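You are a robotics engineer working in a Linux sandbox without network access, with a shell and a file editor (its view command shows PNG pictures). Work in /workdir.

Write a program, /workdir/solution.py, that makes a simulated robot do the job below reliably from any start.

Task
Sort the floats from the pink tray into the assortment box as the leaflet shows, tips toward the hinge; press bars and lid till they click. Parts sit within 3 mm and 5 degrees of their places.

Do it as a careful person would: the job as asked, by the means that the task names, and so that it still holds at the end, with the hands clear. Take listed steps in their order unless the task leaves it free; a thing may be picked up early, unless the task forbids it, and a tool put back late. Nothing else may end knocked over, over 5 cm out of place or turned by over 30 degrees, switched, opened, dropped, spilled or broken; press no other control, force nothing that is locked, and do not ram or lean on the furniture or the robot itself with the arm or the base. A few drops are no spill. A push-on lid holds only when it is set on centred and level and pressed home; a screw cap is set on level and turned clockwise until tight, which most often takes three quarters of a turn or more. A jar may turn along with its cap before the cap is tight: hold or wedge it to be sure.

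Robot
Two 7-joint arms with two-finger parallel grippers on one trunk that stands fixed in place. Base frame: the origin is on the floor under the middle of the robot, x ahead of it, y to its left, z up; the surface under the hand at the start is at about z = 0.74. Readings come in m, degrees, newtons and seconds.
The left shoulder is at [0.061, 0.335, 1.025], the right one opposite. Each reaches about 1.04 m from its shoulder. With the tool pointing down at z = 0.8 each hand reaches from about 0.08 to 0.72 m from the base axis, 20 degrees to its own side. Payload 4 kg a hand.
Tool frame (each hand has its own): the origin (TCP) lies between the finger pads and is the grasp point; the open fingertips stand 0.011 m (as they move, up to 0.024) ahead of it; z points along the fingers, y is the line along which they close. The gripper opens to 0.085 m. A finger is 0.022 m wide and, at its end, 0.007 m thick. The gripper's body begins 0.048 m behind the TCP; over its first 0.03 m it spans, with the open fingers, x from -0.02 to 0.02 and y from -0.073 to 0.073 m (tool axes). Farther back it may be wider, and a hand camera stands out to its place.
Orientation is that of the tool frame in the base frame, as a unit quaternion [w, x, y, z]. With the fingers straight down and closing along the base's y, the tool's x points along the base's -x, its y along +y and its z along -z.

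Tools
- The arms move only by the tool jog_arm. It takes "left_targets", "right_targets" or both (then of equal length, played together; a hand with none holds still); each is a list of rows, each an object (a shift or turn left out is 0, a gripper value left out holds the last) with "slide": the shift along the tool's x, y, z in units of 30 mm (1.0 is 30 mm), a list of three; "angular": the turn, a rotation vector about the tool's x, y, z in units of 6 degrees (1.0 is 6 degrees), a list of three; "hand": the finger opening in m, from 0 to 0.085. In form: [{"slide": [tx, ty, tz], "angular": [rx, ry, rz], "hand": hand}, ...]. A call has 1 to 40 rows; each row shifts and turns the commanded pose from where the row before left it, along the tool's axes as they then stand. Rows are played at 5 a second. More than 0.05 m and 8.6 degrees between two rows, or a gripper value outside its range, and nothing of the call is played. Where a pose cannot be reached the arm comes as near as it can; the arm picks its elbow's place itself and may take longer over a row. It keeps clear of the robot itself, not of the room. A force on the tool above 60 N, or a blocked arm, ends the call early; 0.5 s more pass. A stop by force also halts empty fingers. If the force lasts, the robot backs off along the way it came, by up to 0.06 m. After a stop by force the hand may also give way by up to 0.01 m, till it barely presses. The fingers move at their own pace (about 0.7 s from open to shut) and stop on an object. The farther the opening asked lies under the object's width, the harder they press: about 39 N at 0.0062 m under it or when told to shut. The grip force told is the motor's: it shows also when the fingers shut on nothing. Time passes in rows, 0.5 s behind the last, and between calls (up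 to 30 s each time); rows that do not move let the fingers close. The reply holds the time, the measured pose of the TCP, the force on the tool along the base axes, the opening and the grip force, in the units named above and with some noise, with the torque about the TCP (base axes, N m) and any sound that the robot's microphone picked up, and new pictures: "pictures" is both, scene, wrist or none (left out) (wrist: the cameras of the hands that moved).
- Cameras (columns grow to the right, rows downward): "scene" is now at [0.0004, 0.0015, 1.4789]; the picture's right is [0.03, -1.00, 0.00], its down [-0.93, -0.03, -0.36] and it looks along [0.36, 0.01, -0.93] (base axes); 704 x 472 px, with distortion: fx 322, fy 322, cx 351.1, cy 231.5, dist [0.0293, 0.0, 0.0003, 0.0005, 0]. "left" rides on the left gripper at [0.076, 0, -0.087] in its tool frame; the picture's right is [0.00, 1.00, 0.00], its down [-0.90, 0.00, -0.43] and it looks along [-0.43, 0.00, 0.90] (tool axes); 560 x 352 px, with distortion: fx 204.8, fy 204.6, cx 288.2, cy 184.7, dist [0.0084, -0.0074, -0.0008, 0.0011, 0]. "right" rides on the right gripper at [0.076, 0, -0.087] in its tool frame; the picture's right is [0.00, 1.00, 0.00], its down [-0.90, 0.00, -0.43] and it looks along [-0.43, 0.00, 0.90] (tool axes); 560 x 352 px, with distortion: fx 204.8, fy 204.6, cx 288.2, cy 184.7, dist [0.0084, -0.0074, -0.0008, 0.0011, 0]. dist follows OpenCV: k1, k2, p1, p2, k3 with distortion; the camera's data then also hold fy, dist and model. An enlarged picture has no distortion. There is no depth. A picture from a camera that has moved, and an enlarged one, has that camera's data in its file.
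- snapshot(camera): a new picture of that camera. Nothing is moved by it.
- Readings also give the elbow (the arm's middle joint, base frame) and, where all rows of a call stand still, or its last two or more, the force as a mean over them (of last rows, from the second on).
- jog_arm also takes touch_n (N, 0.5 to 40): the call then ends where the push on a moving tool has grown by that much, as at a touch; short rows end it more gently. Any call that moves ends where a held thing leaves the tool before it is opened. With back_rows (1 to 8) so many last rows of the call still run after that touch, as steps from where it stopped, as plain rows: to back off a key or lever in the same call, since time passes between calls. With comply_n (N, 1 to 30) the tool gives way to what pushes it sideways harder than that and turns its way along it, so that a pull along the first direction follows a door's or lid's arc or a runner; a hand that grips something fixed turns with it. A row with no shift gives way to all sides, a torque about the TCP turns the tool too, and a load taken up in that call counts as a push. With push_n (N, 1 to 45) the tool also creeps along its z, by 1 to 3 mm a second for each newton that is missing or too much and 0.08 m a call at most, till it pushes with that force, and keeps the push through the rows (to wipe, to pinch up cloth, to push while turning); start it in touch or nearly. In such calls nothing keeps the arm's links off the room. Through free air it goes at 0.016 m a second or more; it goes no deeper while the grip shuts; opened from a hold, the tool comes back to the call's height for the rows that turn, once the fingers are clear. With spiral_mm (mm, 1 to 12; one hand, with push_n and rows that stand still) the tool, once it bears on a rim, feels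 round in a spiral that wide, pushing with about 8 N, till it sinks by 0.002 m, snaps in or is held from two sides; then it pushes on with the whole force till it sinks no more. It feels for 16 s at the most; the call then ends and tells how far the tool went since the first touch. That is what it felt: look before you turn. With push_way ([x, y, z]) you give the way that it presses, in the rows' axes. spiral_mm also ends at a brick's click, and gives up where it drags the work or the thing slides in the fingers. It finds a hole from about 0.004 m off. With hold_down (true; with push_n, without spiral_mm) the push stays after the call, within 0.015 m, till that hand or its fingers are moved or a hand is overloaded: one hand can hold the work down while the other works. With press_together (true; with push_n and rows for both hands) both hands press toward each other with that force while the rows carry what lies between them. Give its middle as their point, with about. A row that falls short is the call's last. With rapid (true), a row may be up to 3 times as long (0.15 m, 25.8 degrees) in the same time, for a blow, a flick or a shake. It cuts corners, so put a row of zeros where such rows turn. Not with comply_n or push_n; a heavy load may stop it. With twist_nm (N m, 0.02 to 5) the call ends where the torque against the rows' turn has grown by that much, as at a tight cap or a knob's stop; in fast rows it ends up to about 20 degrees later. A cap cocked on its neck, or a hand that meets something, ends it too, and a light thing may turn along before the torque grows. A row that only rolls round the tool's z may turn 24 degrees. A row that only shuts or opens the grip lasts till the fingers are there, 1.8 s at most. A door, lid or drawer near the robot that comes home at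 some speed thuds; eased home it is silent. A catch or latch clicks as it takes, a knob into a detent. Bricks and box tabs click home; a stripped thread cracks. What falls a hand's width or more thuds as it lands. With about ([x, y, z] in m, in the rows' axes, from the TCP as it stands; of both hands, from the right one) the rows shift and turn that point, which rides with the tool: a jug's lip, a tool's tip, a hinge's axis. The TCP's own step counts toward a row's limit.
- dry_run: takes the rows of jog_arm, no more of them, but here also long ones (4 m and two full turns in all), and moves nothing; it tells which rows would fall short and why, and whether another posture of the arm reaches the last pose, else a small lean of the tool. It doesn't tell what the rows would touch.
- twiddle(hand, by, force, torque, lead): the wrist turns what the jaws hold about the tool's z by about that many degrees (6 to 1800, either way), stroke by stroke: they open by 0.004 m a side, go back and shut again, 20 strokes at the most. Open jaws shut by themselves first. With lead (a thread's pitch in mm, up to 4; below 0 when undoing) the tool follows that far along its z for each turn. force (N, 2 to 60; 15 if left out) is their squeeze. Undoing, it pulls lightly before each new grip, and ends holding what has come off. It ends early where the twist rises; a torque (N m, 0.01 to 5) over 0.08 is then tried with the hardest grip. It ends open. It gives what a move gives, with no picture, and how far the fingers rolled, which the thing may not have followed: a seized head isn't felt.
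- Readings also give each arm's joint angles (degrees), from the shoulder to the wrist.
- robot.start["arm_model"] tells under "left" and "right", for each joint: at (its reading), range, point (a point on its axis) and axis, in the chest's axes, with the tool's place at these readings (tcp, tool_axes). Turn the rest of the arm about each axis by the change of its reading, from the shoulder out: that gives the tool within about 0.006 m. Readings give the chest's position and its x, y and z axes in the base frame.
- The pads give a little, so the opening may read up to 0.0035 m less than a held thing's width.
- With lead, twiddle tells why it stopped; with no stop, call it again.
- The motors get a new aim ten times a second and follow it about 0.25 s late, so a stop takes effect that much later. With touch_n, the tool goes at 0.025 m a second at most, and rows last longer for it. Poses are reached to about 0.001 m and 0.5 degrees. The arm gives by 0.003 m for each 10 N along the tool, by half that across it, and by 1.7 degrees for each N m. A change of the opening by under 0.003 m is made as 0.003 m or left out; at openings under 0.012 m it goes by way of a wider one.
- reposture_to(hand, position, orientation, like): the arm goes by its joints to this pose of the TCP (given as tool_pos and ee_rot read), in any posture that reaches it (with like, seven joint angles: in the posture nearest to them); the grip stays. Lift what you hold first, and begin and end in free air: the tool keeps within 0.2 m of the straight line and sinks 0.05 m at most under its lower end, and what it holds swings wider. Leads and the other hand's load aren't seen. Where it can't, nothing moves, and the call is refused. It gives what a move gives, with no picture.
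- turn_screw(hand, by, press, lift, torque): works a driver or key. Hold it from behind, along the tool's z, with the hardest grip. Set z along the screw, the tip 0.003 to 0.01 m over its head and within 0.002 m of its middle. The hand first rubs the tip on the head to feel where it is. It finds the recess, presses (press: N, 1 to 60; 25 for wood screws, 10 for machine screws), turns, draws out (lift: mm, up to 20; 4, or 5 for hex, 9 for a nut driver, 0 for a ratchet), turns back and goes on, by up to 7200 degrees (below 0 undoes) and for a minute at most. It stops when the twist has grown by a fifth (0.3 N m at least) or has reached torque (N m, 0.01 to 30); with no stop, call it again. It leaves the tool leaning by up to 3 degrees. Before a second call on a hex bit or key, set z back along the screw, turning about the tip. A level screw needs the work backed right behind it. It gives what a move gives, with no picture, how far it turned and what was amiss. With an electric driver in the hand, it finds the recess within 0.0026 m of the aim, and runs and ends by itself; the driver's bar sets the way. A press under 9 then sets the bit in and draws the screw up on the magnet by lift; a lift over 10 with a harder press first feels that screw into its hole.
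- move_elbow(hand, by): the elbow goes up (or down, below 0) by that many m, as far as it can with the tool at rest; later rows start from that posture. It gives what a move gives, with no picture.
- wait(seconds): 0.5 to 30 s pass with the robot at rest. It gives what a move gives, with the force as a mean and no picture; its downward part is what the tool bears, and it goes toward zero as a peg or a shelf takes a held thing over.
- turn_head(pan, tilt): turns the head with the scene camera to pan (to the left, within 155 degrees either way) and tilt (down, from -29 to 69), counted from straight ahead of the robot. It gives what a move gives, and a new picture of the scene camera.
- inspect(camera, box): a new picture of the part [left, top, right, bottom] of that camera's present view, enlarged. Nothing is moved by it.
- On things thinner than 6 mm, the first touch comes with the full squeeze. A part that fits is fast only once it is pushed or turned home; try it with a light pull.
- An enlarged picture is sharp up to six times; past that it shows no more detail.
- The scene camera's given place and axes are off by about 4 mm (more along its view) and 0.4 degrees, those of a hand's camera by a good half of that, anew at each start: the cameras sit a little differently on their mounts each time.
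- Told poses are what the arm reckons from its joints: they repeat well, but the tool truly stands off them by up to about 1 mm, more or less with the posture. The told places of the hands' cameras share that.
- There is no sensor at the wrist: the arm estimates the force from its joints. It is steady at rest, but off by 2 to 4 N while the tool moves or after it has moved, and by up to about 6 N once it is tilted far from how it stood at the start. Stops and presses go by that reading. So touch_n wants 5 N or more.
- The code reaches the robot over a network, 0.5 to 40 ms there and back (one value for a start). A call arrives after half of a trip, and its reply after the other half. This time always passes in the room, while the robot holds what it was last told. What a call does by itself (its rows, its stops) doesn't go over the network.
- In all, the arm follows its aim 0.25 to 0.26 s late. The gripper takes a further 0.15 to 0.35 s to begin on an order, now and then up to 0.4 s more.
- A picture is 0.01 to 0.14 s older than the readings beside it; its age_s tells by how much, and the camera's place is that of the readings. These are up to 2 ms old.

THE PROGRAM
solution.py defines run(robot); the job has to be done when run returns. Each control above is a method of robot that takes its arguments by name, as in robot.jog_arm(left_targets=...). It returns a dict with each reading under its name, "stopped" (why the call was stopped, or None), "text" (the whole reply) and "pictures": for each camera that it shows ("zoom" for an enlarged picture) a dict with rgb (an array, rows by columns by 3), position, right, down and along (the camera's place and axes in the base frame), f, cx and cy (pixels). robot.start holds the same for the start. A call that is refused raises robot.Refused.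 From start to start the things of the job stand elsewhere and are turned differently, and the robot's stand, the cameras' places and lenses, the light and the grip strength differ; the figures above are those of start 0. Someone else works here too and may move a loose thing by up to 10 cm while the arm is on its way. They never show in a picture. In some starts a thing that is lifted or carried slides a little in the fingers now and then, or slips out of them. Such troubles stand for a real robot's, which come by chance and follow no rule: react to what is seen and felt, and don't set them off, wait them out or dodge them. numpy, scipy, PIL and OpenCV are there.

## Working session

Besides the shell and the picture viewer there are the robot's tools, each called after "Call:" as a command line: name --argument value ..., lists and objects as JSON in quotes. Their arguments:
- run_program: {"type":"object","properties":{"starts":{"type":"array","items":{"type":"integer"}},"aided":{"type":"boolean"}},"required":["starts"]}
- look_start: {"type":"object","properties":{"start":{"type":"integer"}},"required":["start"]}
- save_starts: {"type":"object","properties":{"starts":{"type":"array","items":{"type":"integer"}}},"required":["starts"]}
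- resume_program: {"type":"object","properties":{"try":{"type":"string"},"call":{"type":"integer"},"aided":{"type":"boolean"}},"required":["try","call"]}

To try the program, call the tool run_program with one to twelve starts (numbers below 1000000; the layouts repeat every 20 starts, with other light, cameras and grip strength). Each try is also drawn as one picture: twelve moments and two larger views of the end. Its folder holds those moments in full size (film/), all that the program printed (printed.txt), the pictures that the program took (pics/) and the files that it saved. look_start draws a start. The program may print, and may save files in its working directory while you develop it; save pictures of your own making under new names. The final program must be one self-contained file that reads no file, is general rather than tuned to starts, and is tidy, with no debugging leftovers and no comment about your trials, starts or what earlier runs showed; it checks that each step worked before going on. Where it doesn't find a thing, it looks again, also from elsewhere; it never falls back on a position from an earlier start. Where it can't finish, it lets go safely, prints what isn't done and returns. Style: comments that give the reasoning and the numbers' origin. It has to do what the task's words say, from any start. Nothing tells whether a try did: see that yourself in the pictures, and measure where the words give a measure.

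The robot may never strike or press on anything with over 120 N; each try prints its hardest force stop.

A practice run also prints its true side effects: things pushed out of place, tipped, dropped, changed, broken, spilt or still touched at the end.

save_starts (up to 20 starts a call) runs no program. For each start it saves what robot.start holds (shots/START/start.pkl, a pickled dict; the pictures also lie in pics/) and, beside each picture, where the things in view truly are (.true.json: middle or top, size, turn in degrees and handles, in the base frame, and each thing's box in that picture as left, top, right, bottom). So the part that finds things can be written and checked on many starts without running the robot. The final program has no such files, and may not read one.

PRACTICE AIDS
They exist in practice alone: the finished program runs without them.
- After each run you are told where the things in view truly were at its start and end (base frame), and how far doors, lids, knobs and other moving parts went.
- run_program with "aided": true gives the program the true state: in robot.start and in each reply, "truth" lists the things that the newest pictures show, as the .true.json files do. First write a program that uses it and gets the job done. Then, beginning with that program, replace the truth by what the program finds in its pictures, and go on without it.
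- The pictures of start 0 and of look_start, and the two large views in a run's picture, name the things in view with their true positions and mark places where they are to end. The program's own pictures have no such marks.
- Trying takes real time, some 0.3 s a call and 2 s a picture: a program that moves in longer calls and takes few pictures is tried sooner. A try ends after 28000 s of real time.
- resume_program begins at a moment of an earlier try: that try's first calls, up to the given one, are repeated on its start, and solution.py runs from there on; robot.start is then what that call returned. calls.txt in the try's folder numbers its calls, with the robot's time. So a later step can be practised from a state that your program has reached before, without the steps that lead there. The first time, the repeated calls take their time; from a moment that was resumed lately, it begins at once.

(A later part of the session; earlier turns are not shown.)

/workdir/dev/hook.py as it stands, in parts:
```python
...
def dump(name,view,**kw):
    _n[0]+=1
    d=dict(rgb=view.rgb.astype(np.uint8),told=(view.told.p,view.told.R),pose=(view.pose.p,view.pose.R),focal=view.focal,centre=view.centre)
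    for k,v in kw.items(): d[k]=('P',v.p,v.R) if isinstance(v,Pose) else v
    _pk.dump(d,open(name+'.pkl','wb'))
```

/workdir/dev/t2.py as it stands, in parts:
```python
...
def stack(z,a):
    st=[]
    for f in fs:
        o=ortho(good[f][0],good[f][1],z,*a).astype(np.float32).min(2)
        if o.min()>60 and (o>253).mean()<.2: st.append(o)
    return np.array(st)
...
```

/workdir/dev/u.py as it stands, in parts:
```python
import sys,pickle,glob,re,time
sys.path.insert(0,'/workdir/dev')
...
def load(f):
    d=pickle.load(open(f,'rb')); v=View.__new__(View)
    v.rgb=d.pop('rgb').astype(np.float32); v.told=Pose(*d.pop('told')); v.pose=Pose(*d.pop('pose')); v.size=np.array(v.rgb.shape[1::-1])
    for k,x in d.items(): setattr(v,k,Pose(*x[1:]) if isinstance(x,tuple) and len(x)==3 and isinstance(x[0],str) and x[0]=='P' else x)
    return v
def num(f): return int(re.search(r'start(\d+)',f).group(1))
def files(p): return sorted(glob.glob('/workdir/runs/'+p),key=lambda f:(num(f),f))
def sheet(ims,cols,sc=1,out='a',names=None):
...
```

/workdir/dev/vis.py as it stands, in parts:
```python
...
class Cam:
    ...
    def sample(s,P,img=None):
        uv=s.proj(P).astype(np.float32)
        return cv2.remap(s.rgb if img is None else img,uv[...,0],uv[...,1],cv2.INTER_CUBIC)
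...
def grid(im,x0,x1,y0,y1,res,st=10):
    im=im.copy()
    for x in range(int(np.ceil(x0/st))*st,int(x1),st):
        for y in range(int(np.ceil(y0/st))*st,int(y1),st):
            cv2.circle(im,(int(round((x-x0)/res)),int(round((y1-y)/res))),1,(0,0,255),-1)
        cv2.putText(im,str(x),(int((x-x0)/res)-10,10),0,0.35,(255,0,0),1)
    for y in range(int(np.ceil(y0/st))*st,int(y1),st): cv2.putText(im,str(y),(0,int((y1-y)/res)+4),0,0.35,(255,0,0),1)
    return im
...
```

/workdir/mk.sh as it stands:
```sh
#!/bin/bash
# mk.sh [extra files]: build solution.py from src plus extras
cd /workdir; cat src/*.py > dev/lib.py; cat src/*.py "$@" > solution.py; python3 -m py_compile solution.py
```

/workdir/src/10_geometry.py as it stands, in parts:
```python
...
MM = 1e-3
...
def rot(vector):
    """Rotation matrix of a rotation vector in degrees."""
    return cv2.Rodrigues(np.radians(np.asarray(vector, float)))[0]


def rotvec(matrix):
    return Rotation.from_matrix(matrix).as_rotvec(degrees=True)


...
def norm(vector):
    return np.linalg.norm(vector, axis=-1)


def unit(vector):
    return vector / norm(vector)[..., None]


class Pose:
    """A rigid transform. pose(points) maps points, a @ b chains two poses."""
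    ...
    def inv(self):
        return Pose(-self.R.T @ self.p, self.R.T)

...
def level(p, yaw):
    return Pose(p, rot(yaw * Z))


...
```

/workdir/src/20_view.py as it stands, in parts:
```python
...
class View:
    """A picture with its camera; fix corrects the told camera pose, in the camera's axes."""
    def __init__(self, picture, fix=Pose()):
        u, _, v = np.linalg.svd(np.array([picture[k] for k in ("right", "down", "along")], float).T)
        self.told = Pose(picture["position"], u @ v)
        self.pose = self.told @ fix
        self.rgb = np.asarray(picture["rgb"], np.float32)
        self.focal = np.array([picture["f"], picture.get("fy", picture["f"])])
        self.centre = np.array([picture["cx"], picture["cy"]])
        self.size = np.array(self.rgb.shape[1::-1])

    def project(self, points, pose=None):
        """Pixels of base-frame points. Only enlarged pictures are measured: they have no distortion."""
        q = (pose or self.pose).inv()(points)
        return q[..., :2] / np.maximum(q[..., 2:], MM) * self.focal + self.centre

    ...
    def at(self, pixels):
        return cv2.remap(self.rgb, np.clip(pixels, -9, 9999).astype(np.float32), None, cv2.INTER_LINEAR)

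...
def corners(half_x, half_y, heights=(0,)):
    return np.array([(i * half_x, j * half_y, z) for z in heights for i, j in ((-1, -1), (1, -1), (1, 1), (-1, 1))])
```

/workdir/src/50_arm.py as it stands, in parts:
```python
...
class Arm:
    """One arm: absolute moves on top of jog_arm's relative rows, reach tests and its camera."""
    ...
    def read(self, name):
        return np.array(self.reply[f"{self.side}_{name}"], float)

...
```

View /workdir/pics/a.png

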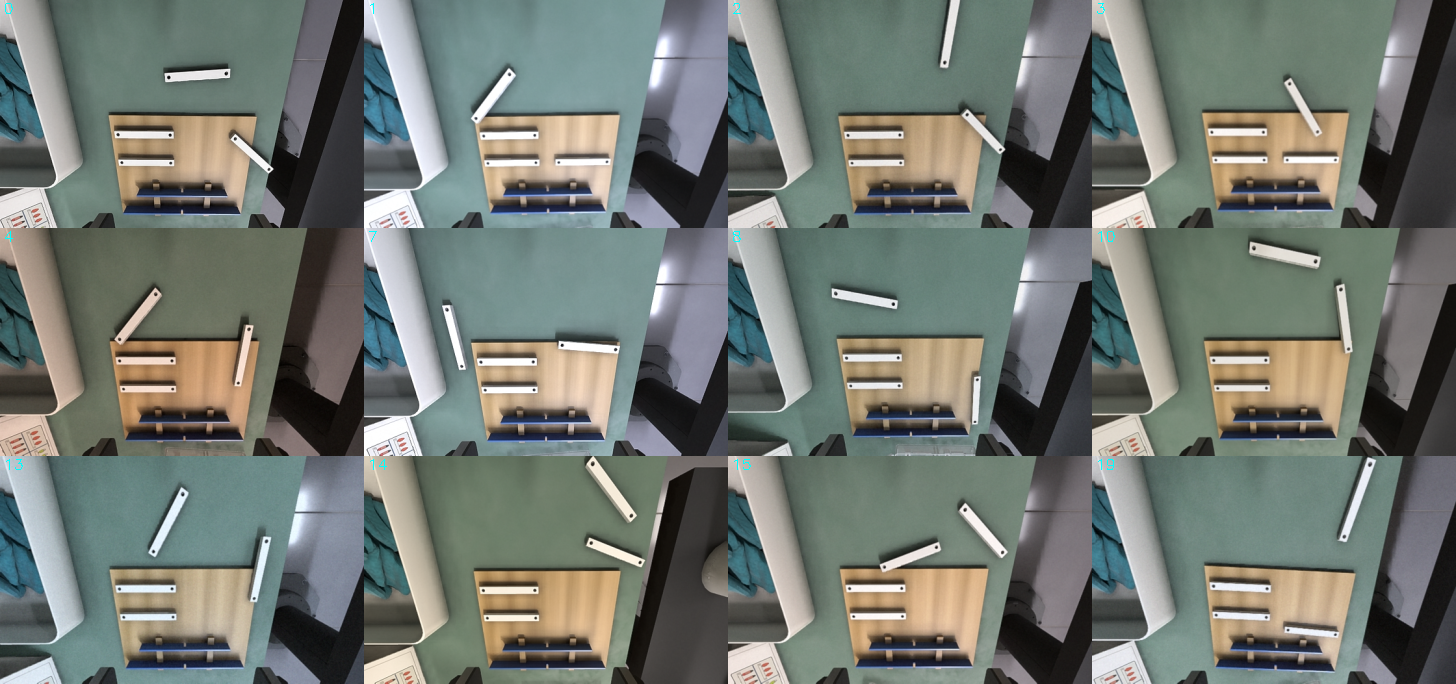

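View /workdir/pics/b.png

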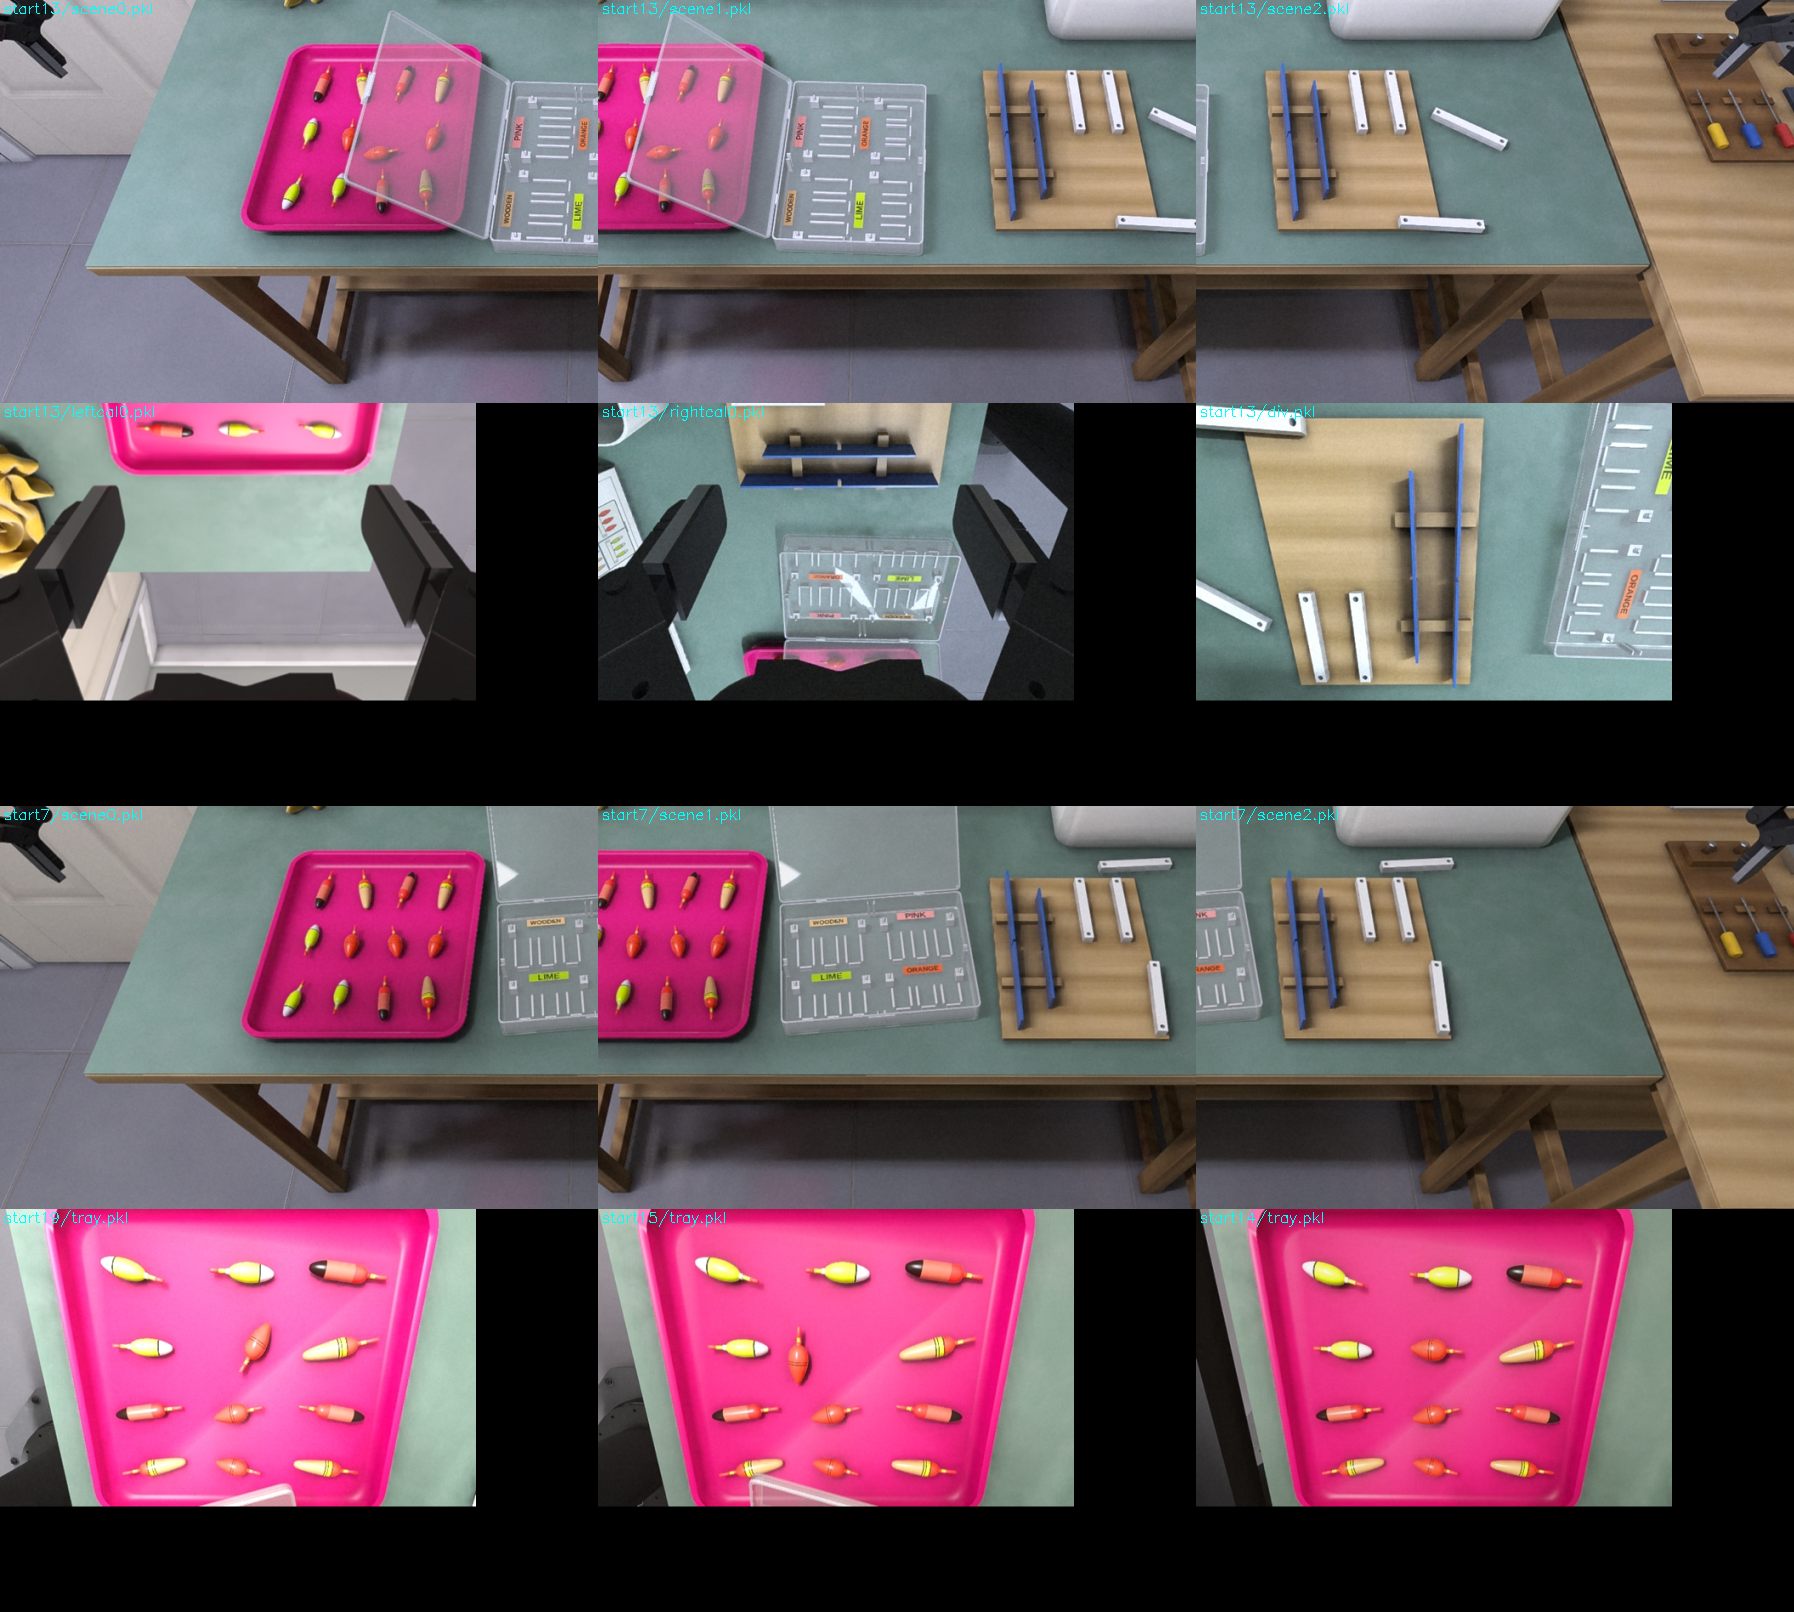

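```bash
cd /workdir; cat > src/30_fit.py <<'E'


# ---------------------------------------------------------------- fitting outlines

class Outline:
    """Points along a thing's edges, in its own frame, with the edge's direction and the way out."""

    def __init__(self, points, along, outward):
        self.points, self.along, self.outward = (np.array(a, float) for a in (points, along, outward))

    def __add__(self, other):
        return Outline(np.r_[self.points, other.points], np.r_[self.along, other.along],
                       np.r_[self.outward, other.outward])

    def placed(self, pose):
        return Outline(pose(self.points), self.along @ pose.R.T, self.outward @ pose.R.T)


def segment(a, b, outward, spacing=2 * MM):
    """A straight edge; its last 1.5 mm at each end are left out, as corners are blurred."""
    a, b = np.array(a, float), np.array(b, float)
    along, count = unit(b - a), int(np.clip(norm(b - a) / spacing, 6, 24))
    trim = min(1.5 * MM, 0.3 * norm(b - a))
    return Outline(np.linspace(a + trim * along, b - trim * along, count), [along] * count, [outward] * count)


def joined(outlines):
    return sum(outlines[1:], outlines[0])


def rectangle(centre, half_x, half_y):
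    c = centre + corners(half_x, half_y)
    return joined([segment(c[i], c[(i + 1) % 4], out) for i, out in enumerate((-Y, X, Y, -X))])


def hole(centre, radius):
    inward = np.array([rot(a * Z)[:, 0] for a in range(0, 360, 20)])
    return Outline(centre - radius * inward, np.cross(Z, inward), inward)


def find_edges(view, pose, outline, measure, reach):
    """Searches across each outline point, reach metres either way, for the steepest fall of measure.

    Returns which points had one, their pixels and the picture directions searched.
    """
    edge = outline.placed(pose)
    pixels = view.project(edge.points)
    along = unit(view.project(edge.points + 0.1 * MM * edge.along) - pixels + 1e-9)
    across = along[:, ::-1] * (1, -1)
    across *= np.sign(((view.project(edge.points + 0.1 * MM * edge.outward) - pixels) * across).sum(1))[:, None]
    span = reach * view.focal[0] / norm(edge.points - view.pose.p) + 2
    offsets = np.linspace(-1, 1, 49) * span[:, None]
    probes = pixels[:, None] + offsets[..., None] * across[:, None]
    profile = measure(view.at(probes))
    fall = -gaussian_filter1d(profile, 1.5, axis=1, order=1, mode="nearest")
    rows, peak = np.arange(len(fall)), fall[:, 1:-1].argmax(1) + 1
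    before, top, after = (fall[rows, peak + k] for k in (-1, 0, 1))
    shift = offsets[rows, peak] + span / 24 * np.clip((before - after) / (2 * (before + after) - 4 * top - 1e-9), -1, 1)
    found = pixels + shift[:, None] * across
    sides = measure(view.at(found[:, None] + np.array([-2.5, 2.5])[:, None] * across[:, None]))
    inside = ((probes > 0) & (probes < view.size - 1)).all((1, 2))
    return inside & (sides[:, 0] - sides[:, 1] > 1) & (peak > 1) & (peak < 47), found, across


def nudged(pose, change):
    """pose shifted (mm) and turned (degrees) in its own axes."""
    return pose @ Pose(change[:3] * MM, rot(change[3:]))


def fit_outline(views, guess, outlines, spread, reaches):
    """Moves guess until the thing's edges lie on those in the views; returns it and the share that do.

    outlines(eye) gives (outline, measure) pairs for a camera at eye in the thing's frame, and spread
    how far guess may be off (mm and degrees, in its own axes). Hidden edges drop out as outliers.
    """
    spread, change, share = np.array(spread, float), np.zeros(6), 0.0
    for reach in reaches:
        pose, matches, total = nudged(guess, change * spread), [], 0
        for view in views:
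            for outline, measure in outlines(pose.inv()(view.pose.p)):
                good, pixels, across = find_edges(view, pose, outline, measure, reach * MM)
                # Matches count in full up to a fifth of the reach, and always up to 0.4 pixels.
                scale = max(0.4, 0.2 * reach * MM * view.focal[0] / norm(pose.p - view.pose.p))
                matches.append((view, outline.points[good], pixels[good], across[good] / scale))
                total += len(good)

        def misses(trial):
            moved = nudged(guess, trial * spread)
            return np.concatenate([((v.project(moved(p)) - q) * n).sum(1) for v, p, q, n in matches])

        for _ in range(6):
            miss = misses(change)
            slope = np.array([(misses(change + 1e-3 * e) - miss) / 1e-3 for e in np.eye(6)])
            weighted = slope / (1 + miss ** 2) ** 1.5
            change -= np.linalg.solve(weighted @ slope.T + np.eye(6), weighted @ miss + change)
        share = (np.abs(misses(change)) < 2).sum() / total
    return nudged(guess, change * spread), share


# Measures for find_edges, scaled so that a fall of 1 stands clear of the pictures' grain.
def colourfulness(rgb):
    return np.ptp(rgb, axis=-1) / 22


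def brightness(rgb):
    return rgb.min(-1) / 14


def darkness(rgb):
    return -rgb.max(-1) / 25
E
./mk.sh; cd dev; cat > t3.py <<'E'
from u import *
import vis
LABELS=joined([rectangle(np.array([x,y,0])*MM,25*MM,5.5*MM) for x in (-58.25,58.25) for y in (77.6,-9)])
res={}
for h in ('left','right'):
  for d in ('007_start3','007_start8'):
    vs=[load(f) for f in files(d+'/%sbox?.pkl'%h)]; M=[]
    for v in vs:
        p,s=fit_outline([v],v.box,lambda e:[(LABELS,colourfulness)],[5,5,3,.3,.3,2],[6,4,2,1,.6])
        M.append(find_edges(v,p,LABELS,colourfulness,.6*MM))
    def F(x):
        b=nudged(vs[0].box,np.r_[x[:3],0,0,x[3]]); fx=nudged(Pose(),x[4:10]); o=[x[4:10]/[2,2,2.5,.3,.3,.3],x[10:]/.25,[x[2]/.6]]
        for v,(g,q,n),e in zip(vs,M,x[10:].reshape(-1,3)): o.append(((v.project(b(LABELS.points)+e*MM,v.told@fx)-q)*n).sum(1)[g]/.3)
        return np.concatenate(o)
    s=least_squares(F,np.zeros(10+3*len(vs)),loss='soft_l1'); print(h,d,len(vs),s.x[:10],np.median(abs(s.fun))*.3)
    res[h,d]=s.x[4:10]
pickle.dump(res,open('he.pkl','wb'))
ims=[]
for (h,d),x in res.items():
    v=load(f'../runs/{d}/{h}cal1.pkl'); v.pose=v.told@nudged(Pose(),x); print(v.width,v.mount.p/MM,rotvec(v.mount.R))
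    for s in (-1,1):
        a=(-16,16,-32,16,0.12); gx,gz=np.meshgrid(np.arange(a[0],a[1],a[4]),np.arange(a[3],a[2],-a[4]))
        im=v.sample(v.tool(np.stack([gx*MM,gx*0+s*v.width/2,gz*MM],-1))); ims.append(vis.grid((255*(im/255)**.5).astype(np.uint8),*a,st=5))
v=load('../runs/007_start1/tray.pkl'); tr=load('../runs/007_start1/scene0.pkl').truth
fl=[]
vs=[load(f) for f in files('007_start1/tray?.pkl')]
for k in (2,5,7,10):
    t=tr[k]; P=level(t['centre'],t['yaw']); v=min(vs,key=lambda v:norm(v.project(P.p)-v.size/2))
    a=(-38,38,-13,13,0.1); gx,gy=np.meshgrid(np.arange(a[0],a[1],a[4]),np.arange(a[3],a[2],-a[4]))
    fl.append(vis.grid(v.sample(P(np.stack([gx,gy,gx*0],-1)*MM)).astype(np.uint8),*a,st=5))
sheet(ims[:4]+ims[6:],6,1,'a'); sheet(fl,2,1,'b')
E
python3 t3.py
```

```text
left 007_start3 5 [-0.173 -1.698  0.169 -0.538  1.543  1.921 -0.571 -0.023  0.067  0.508] 0.24246438613828977
left 007_start8 5 [ 0.14   1.608  0.4   -0.546  0.266  0.298  4.885 -0.114 -0.259 -0.027] 0.206158195320367
right 007_start3 5 [-0.829  0.909 -0.057 -0.177 -1.296  1.152 -3.086 -0.136  0.153 -0.076] 0.1839567258772454
right 007_start8 5 [ 0.395  2.323  0.154 -0.62  -0.196  1.06  -0.068 -0.281  0.214  0.263] 0.20569153599100137
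0.0853 [ 76.301   0.173 -87.101] [-19.96  -19.985  88.323]
0.0852 [ 75.726   0.5   -87.152] [-19.966 -20.026  88.475]
0.0853 [ 75.828   1.    -86.152] [-19.989 -19.98   88.32 ]
0.0852 [ 75.128   0.1   -86.15 ] [-19.957 -19.976  88.398]
```

View /workdir/pics/a.png

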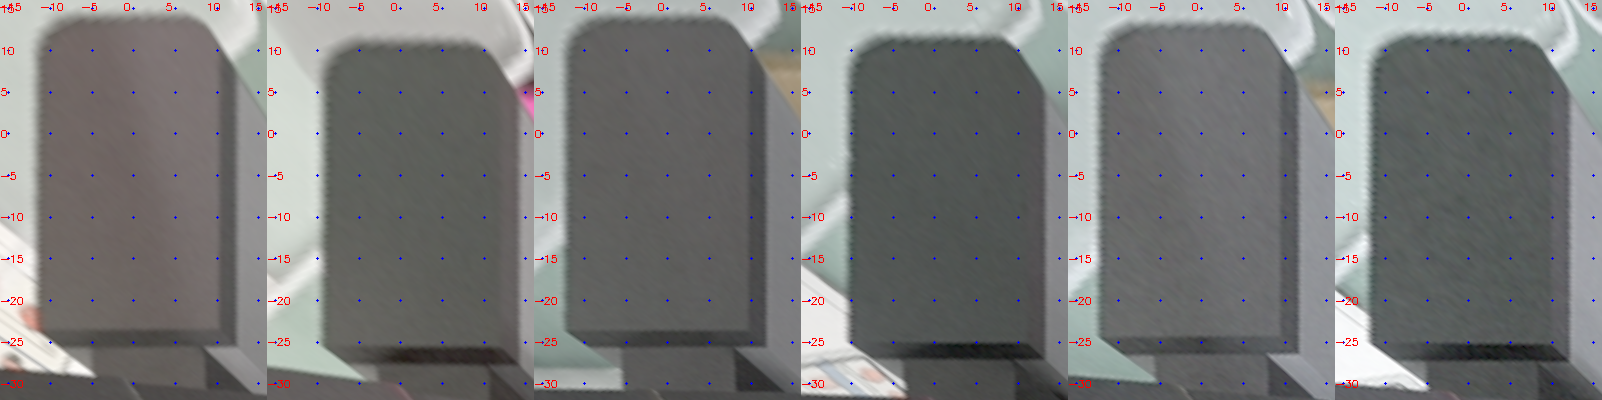

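View /workdir/pics/b.png

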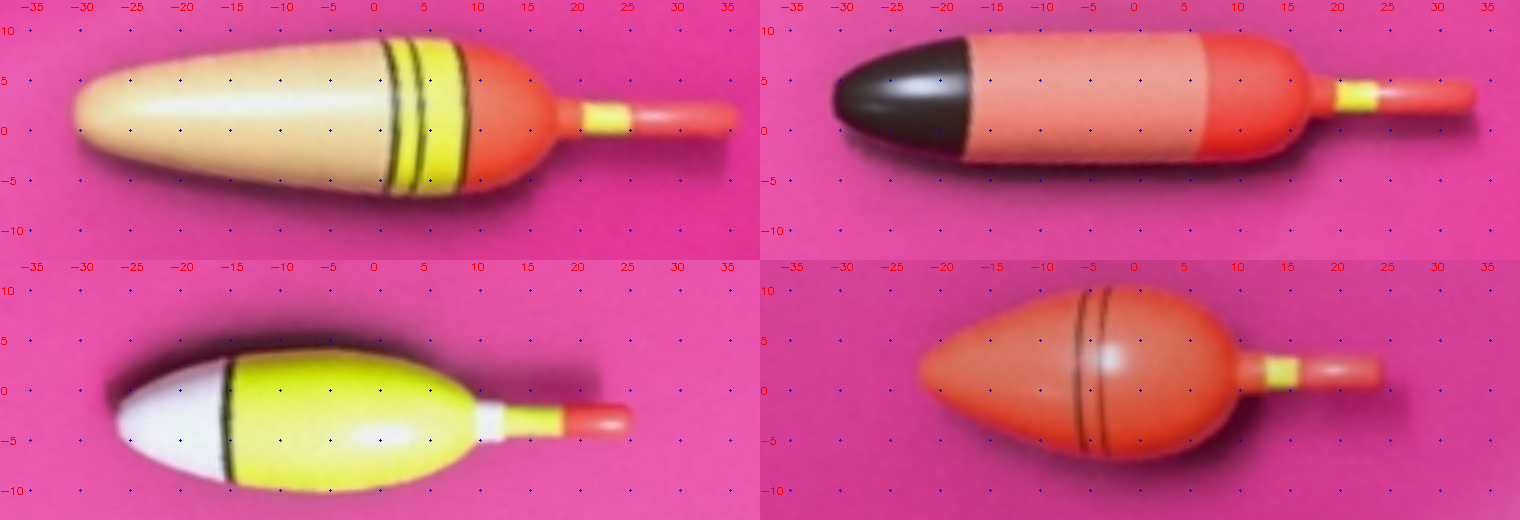

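```bash
cd /workdir/dev; cat > t4.py <<'E'
from u import *
o=[]
for f in files('007*/tray.pkl')[:8]:
    a=load(f)
    for n in (2,3):
        b=load(f.replace('tray','tray%d'%n)); k=a.focal[0]/b.focal[0]
        M0=np.array([[k,0,a.centre[0]-k*b.centre[0]],[0,k,a.centre[1]-k*b.centre[1]]],np.float32)
        _,M=cv2.findTransformECC(b.rgb[...,1],a.rgb[...,1],M0.copy(),cv2.MOTION_AFFINE)
        c=np.array([280,175,1]); o.append([k,*((M-M0)@c/(1-k)),(M[0,0]/k-1)*1000,(M[1,1]/k-1)*1000])
print(np.mean(o,0),np.std(o,0))
he=pickle.load(open('he.pkl','rb'))
def fingers(x,z,y0,w=42.6):
    return joined([s for sg in (-1,1) for s in (segment(np.array([x,y0+sg*w,-24])*MM,np.array([x,y0+sg*w,z-3])*MM,-X,1.5*MM),segment(np.array([x+3,y0+sg*w,z])*MM,np.array([8,y0+sg*w,z])*MM,Z,MM))])
for (h,d),x in he.items():
  for n in (0,1):
    v=load(f'../runs/{d}/{h}cal{n}.pkl'); v.pose=v.told@nudged(Pose(),x); tool=v.told@v.mount.inv()
    O=fingers(-11,12.3,0)
    p,s=fit_outline([v],tool,lambda e:[(O,darkness)],[3,3,3,.2,.2,.3],[5,3,1.5,.7,.4])
    g,q,nn=find_edges(v,p,O,darkness,.4*MM)
    r=least_squares(lambda m:((v.project(tool(fingers(*m).points))-q)*nn).sum(1)[g],[-11,12.3,0,42.6],loss='soft_l1',f_scale=.3)
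    print(h,d,'%.2f'%s,r.x,'%.2f'%np.median(abs(r.fun)))
E
sed -i 's/np.clip(norm(b - a) \/ spacing, 6, 24))/np.clip(norm(b - a) \/ spacing, 6, 24))/' lib.py; sed -i 's/-X,1.5\*MM/-X,.5*MM/; s/Z,MM))/Z,.5*MM))/' t4.py; python3 t4.py
```

```text
[ 0.59 -0.32 -0.31 -0.01  0.44] [0.   0.14 0.14 0.42 0.33]Traceback (most recent call last):
  File "/workdir/dev/t4.py", line 20, in <module>
    r=least_squares(lambda m:((v.project(tool(fingers(*m).points))-q)*nn).sum(1)[g],[-11,12.3,0,42.6],loss='soft_l1',f_scale=.3)
    return func(*args, **kwargs)
    result = trf(vector_fun.fun, vector_fun.jac, x0, f0, J0, lb, ub, ftol, xtol,
                 gtol, max_nfev, x_scale, loss_function, tr_solver,
                 tr_options.copy(), verbose, callback=callback_wrapped)
    return trf_no_bounds(
        fun, jac, x0, f0, J0, ftol, xtol, gtol, max_nfev, x_scale,
        loss_function, tr_solver, tr_options, verbose, callback=callback)
    f_new = fun(x_new)
    self._update_fun()
    ~~~~~~~~~~~~~~~~^^
    self.f = self.fun_wrapped(xp_copy(self.x))
             ~~~~~~~~~~~~~~~~^^^^^^^^^^^^^^^^^
    return np.atleast_1d(self.fun(x))
                         ~~~~~~~~^^^
    return self.f(x, *self.args, **self.kwargs)
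           ~~~~~~^^^^^^^^^^^^^^^^^^^^^^^^^^^^^^
  File "/workdir/dev/t4.py", line 20, in <lambda>
    r=least_squares(lambda m:((v.project(tool(fingers(*m).points))-q)*nn).sum(1)[g],[-11,12.3,0,42.6],loss='soft_l1',f_scale=.3)
                               ~~~~~~~~~~~~~~~~~~~~~~~~~~~~~~~~~~~^~
ValueError: operands could not be broadcast together with shapes (86,2) (96,2) 
```

```bash
cd /workdir; python3 - <<'E'
import re
p='src/20_view.py'; s=open(p).read()
s=s.replace('''np.array([picture["cx"], picture["cy"]])''','''np.array([picture["cx"], picture["cy"]]) - 0.5  # told from a pixel's corner''')
open(p,'w').write(s)
p='dev/u.py'; s=open(p).read()
s=s.replace("    return v\ndef num","    if '/007_' in f: v.centre=v.centre-0.5\n    return v\ndef num")
open(p,'w').write(s)
E
./mk.sh; cd dev; python3 t3.py | head -4; sed -i 's/,.5\*MM)/,.1*MM)/g' t4.py; python3 t4.py
```

```text
left 007_start3 5 [-0.207 -1.688  0.156 -0.33   1.354  1.949 -0.459  0.043  0.082  0.305] 0.2528828118787732
left 007_start8 5 [ 0.135  1.602  0.426 -0.458  0.179  0.118  4.975 -0.091 -0.279 -0.114] 0.20194097167837707
right 007_start3 5 [-0.812  0.899 -0.032 -0.199 -1.336  0.874 -3.047 -0.132  0.104 -0.061] 0.1839299292933895
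right 007_start8 5 [ 0.383  2.327  0.165 -0.533 -0.466  1.052 -0.02  -0.229  0.224  0.181] 0.2044772934285756
[ 0.59  0.12  0.17 -0.04  0.46] [0.   0.14 0.14 0.3  0.33]Traceback (most recent call last):
  File "/workdir/dev/t4.py", line 20, in <module>
    r=least_squares(lambda m:((v.project(tool(fingers(*m).points))-q)*nn).sum(1)[g],[-11,12.3,0,42.6],loss='soft_l1',f_scale=.3)
    return func(*args, **kwargs)
    result = trf(vector_fun.fun, vector_fun.jac, x0, f0, J0, lb, ub, ftol, xtol,
                 gtol, max_nfev, x_scale, loss_function, tr_solver,
                 tr_options.copy(), verbose, callback=callback_wrapped)
    return trf_no_bounds(
        fun, jac, x0, f0, J0, ftol, xtol, gtol, max_nfev, x_scale,
        loss_function, tr_solver, tr_options, verbose, callback=callback)
    f_new = fun(x_new)
    self._update_fun()
    ~~~~~~~~~~~~~~~~^^
    self.f = self.fun_wrapped(xp_copy(self.x))
             ~~~~~~~~~~~~~~~~^^^^^^^^^^^^^^^^^
    return np.atleast_1d(self.fun(x))
                         ~~~~~~~~^^^
    return self.f(x, *self.args, **self.kwargs)
           ~~~~~~^^^^^^^^^^^^^^^^^^^^^^^^^^^^^^
  File "/workdir/dev/t4.py", line 20, in <lambda>
    r=least_squares(lambda m:((v.project(tool(fingers(*m).points))-q)*nn).sum(1)[g],[-11,12.3,0,42.6],loss='soft_l1',f_scale=.3)
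                               ~~~~~~~~~~~~~~~~~~~~~~~~~~~~~~~~~~~^~
ValueError: operands could not be broadcast together with shapes (82,2) (96,2) 
```

```bash
cd /workdir/dev; sed -i 's/^import sys/import sys;sys.tracebacklimit=-3 if 0 else 3\nimport sys/' u.py; python3 - <<'E'
s=open('t4.py').read()
s=s[s.index('he=pickle'):]
s="from u import *\n"+s.replace("fingers(*m).points))-q)*nn).sum(1)[g],","fingers(*m).points))-q)*nn).sum(1)[g].tolist()+[(m[3]-42.6)*10],")
open('t4.py','w').write(s)
E
python3 t4.py
```

```text
Traceback (most recent call last):
  File "/workdir/dev/t4.py", line 11, in <lambda>
    r=least_squares(lambda m:((v.project(tool(fingers(*m).points))-q)*nn).sum(1)[g].tolist()+[(m[3]-42.6)*10],[-11,12.3,0,42.6],loss='soft_l1',f_scale=.3)
                               ~~~~~~~~~~~~~~~~~~~~~~~~~~~~~~~~~~~^~
ValueError: operands could not be broadcast together with shapes (78,2) (96,2) 
```

```bash
cd /workdir/dev; cat > t4.py <<'E'
from u import *
he=pickle.load(open('he.pkl','rb'))
def fingers(x,z,y0,w=42.6):
    return joined([s for sg in (-1,1) for s in (segment(np.array([x,y0+sg*w,-24])*MM,np.array([x,y0+sg*w,z-3])*MM,-X,.1*MM),segment(np.array([x+3,y0+sg*w,z])*MM,np.array([8,y0+sg*w,z])*MM,Z,.1*MM))])
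for (h,d),x in he.items():
  for n in (0,1):
    v=load(f'../runs/{d}/{h}cal{n}.pkl'); v.pose=v.told@nudged(Pose(),x); tool=v.told@v.mount.inv()
    O=fingers(-11,12.3,0)
    p,s=fit_outline([v],tool,lambda e:[(O,darkness)],[3,3,3,.01,.01,.01],[5,3,1.5,.7,.4])
    p2,s2=fit_outline([v],tool,lambda e:[(O,darkness)],[3,3,3,.3,.3,.3],[5,3,1.5,.7,.4])
    g,q,nn=find_edges(v,p2,O,darkness,.4*MM)
    print(h,d,'%.2f %.2f'%(s,s2),(tool.inv()@p).p/MM,(tool.inv()@p2).p/MM,rotvec((tool.inv()@p2).R),g.reshape(4,-1).sum(1),(v.tool.inv()@tool).p/MM)
E
python3 t4.py
```

```text
left 007_start3 1.00 1.00 [0.25 0.36 0.66] [0.27 0.33 0.67] [ 0.07  0.13 -0.11] [24 24 24 24] [-0.95  0.85 -0.5 ]
left 007_start3 1.00 1.00 [0.27 0.37 0.66] [0.27 0.33 0.69] [ 0.05  0.07 -0.11] [24 24 24 24] [-0.01  0.4  -0.09]
left 007_start8 1.00 1.00 [-0.37  0.2   1.  ] [-0.36  0.2   1.  ] [-0.06  0.07 -0.01] [24 24 24 24] [-0.77 -0.48 -0.38]
left 007_start8 1.00 1.00 [-0.38  0.21  1.01] [-0.37  0.2   0.97] [-0.05  0.09 -0.  ] [24 24 24 24] [-0.07  0.34 -0.1 ]
right 007_start3 0.98 0.98 [-0.25  1.19  1.01] [-0.25  1.16  0.98] [ 0.05  0.05 -0.1 ] [24 24 23 24] [-0.71 -0.8  -0.36]
right 007_start3 1.00 1.00 [-0.24  1.21  1.  ] [-0.24  1.18  1.01] [ 0.03  0.03 -0.09] [24 24 24 24] [-0.01 -0.5  -0.42]
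right 007_start8 1.00 1.00 [-1.13 -0.16  0.82] [-1.11 -0.15  0.78] [-0.12  0.07  0.05] [24 24 24 24] [ 0.37 -0.7  -0.22]
right 007_start8 1.00 1.00 [-1.11 -0.15  0.79] [-1.11 -0.14  0.79] [-0.1   0.08  0.06] [24 24 24 24] [-0.22  0.31 -0.35]
```

```bash
cd /workdir/dev; cat > t5.py <<'E'
from u import *
def an(name,tools,cams):
    A=np.vstack([np.c_[t.R,np.eye(3)] for t in tools]); b=np.concatenate([(c.p-t(np.array([76,0,-87])*MM))/MM for t,c in zip(tools,cams)])
    x=np.linalg.solve(A.T@A+1e-3*np.eye(6),A.T@b); print(name,'tool',x[:3],'base',x[3:],'res',np.std((A@x-b).reshape(-1,3),0),'rot sd',np.std([rotvec(t.R.T@c.R) for t,c in zip(tools,cams)],0))
for h in ('left','right'):
    for k in 'sz':
        ps=[pickle.load(open(f,'rb')) for f in files(f'005*/{h}*{k}.pkl')]
        an(h+k,[Pose(*p['tool']) for p in ps],[View(p).told for p in ps])
    for d in ('007_start3','007_start8'):
        vs=[load(f) for f in files(f'{d}/{h}*.pkl')]; an(h+d,[v.tool for v in vs],[v.told for v in vs])
M=[]
for i in range(20):
    s=pickle.load(open(f'../shots/{i}/start.pkl','rb'))
    class Rb: start=s
    for h in ('left','right'):
        a=Arm(Rb,h); M.append(np.r_[a.mount.p/MM,rotvec(a.mount.R)])
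print(np.mean(M,0),np.std(M,0)); print(np.array(M)[:6])
E
python3 t5.py
```

```text
lefts tool [-0.25  0.05  0.07] base [-0.68  0.27  0.35] res [0.17 0.18 0.14] rot sd [0.04 0.05 0.03]
leftz tool [-0.25  0.05  0.07] base [-0.68  0.27  0.35] res [0.17 0.18 0.14] rot sd [0.04 0.05 0.03]
left007_start3 tool [-0.28  0.11 -0.05] base [-0.68  0.35  0.22] res [0.13 0.05 0.18] rot sd [0.02 0.04 0.02]
left007_start8 tool [-0.3  -0.08 -0.59] base [ 0.04  0.86 -0.31] res [0.09 0.05 0.17] rot sd [0.07 0.05 0.04]
rights tool [-0.21 -0.11 -0.14] base [ 0.09  0.78 -1.03] res [0.11 0.12 0.14] rot sd [0.06 0.04 0.06]
rightz tool [-0.21 -0.11 -0.14] base [ 0.09  0.78 -1.03] res [0.11 0.12 0.14] rot sd [0.06 0.04 0.06]
right007_start3 tool [-0.26  0.   -0.97] base [-0.04  0.58 -1.48] res [0.1  0.1  0.14] rot sd [0.05 0.05 0.04]
right007_start8 tool [-0.38  0.05  0.1 ] base [ 0.66  0.27 -0.55] res [0.13 0.1  0.12] rot sd [0.07 0.03 0.03]
[ 75.71  -0.02 -86.71 -19.99 -19.99  88.36] [0.58 0.61 0.56 0.05 0.06 0.06]
[[ 76.5    0.35 -87.4  -19.96 -19.94  88.29]
 [ 75.63   0.87 -86.05 -19.93 -20.01  88.34]
 [ 75.    -0.1  -87.4  -19.91 -19.91  88.36]
 [ 75.2   -0.35 -86.5  -19.95 -19.93  88.44]
 [ 75.73  -0.75 -87.25 -19.94 -19.92  88.34]
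 [ 76.4   -0.43 -86.3  -19.91 -19.87  88.25]]
```

```bash
cd /workdir/dev; python3 - <<'E'
p='u.py'; s=open(p).read()
s=s.replace("    if '/007_' in f: v.centre=v.centre-0.5\n","""    if '/007_' in f:
        v.centre=v.centre-0.5
        if hasattr(v,'tool'):
            v.mount=Pose(np.array([75.75,0,-87])*MM,rot([-19.99,-19.99,88.36])); v.tool=Pose(v.tool.p,v.told.R@v.mount.R.T); v.told=v.pose=v.tool@v.mount
""")
open(p,'w').write(s)
E
python3 t3.py | head -4; python3 t4.py | awk 'NR%2'
```

```text
left 007_start3 5 [ 0.182 -1.08   0.192 -0.416  1.587  1.964 -0.679  0.02   0.036  0.384] 0.2557647095634834
left 007_start8 5 [ 0.917  1.493  0.482 -0.44  -0.06   0.309  4.725 -0.101 -0.253 -0.133] 0.2062846579393902
right 007_start3 5 [-0.181  0.909  0.099 -0.169 -1.351  0.955 -2.695 -0.095  0.114 -0.091] 0.18528139494543375
right 007_start8 5 [ 0.644  1.547  0.134 -0.594 -0.438  0.946  0.71  -0.212  0.193  0.239] 0.20210747856776012
left 007_start3 1.00 1.00 [-0.28  0.25  0.51] [-0.26  0.22  0.49] [-0.02  0.11 -0.08] [24 24 24 24] [0. 0. 0.]
left 007_start8 1.00 1.00 [-0.44 -0.24  0.82] [-0.42 -0.3   0.82] [-0.06  0.04 -0.13] [24 24 24 24] [0. 0. 0.]
right 007_start3 0.98 0.98 [-0.5   0.16  0.49] [-0.52  0.14  0.46] [ 0.04  0.03 -0.08] [24 24 23 24] [0. 0. 0.]
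right 007_start8 1.00 1.00 [-0.74 -0.29  0.62] [-0.73 -0.26  0.63] [-0.1   0.09  0.08] [24 24 24 24] [0. 0. 0.]
```

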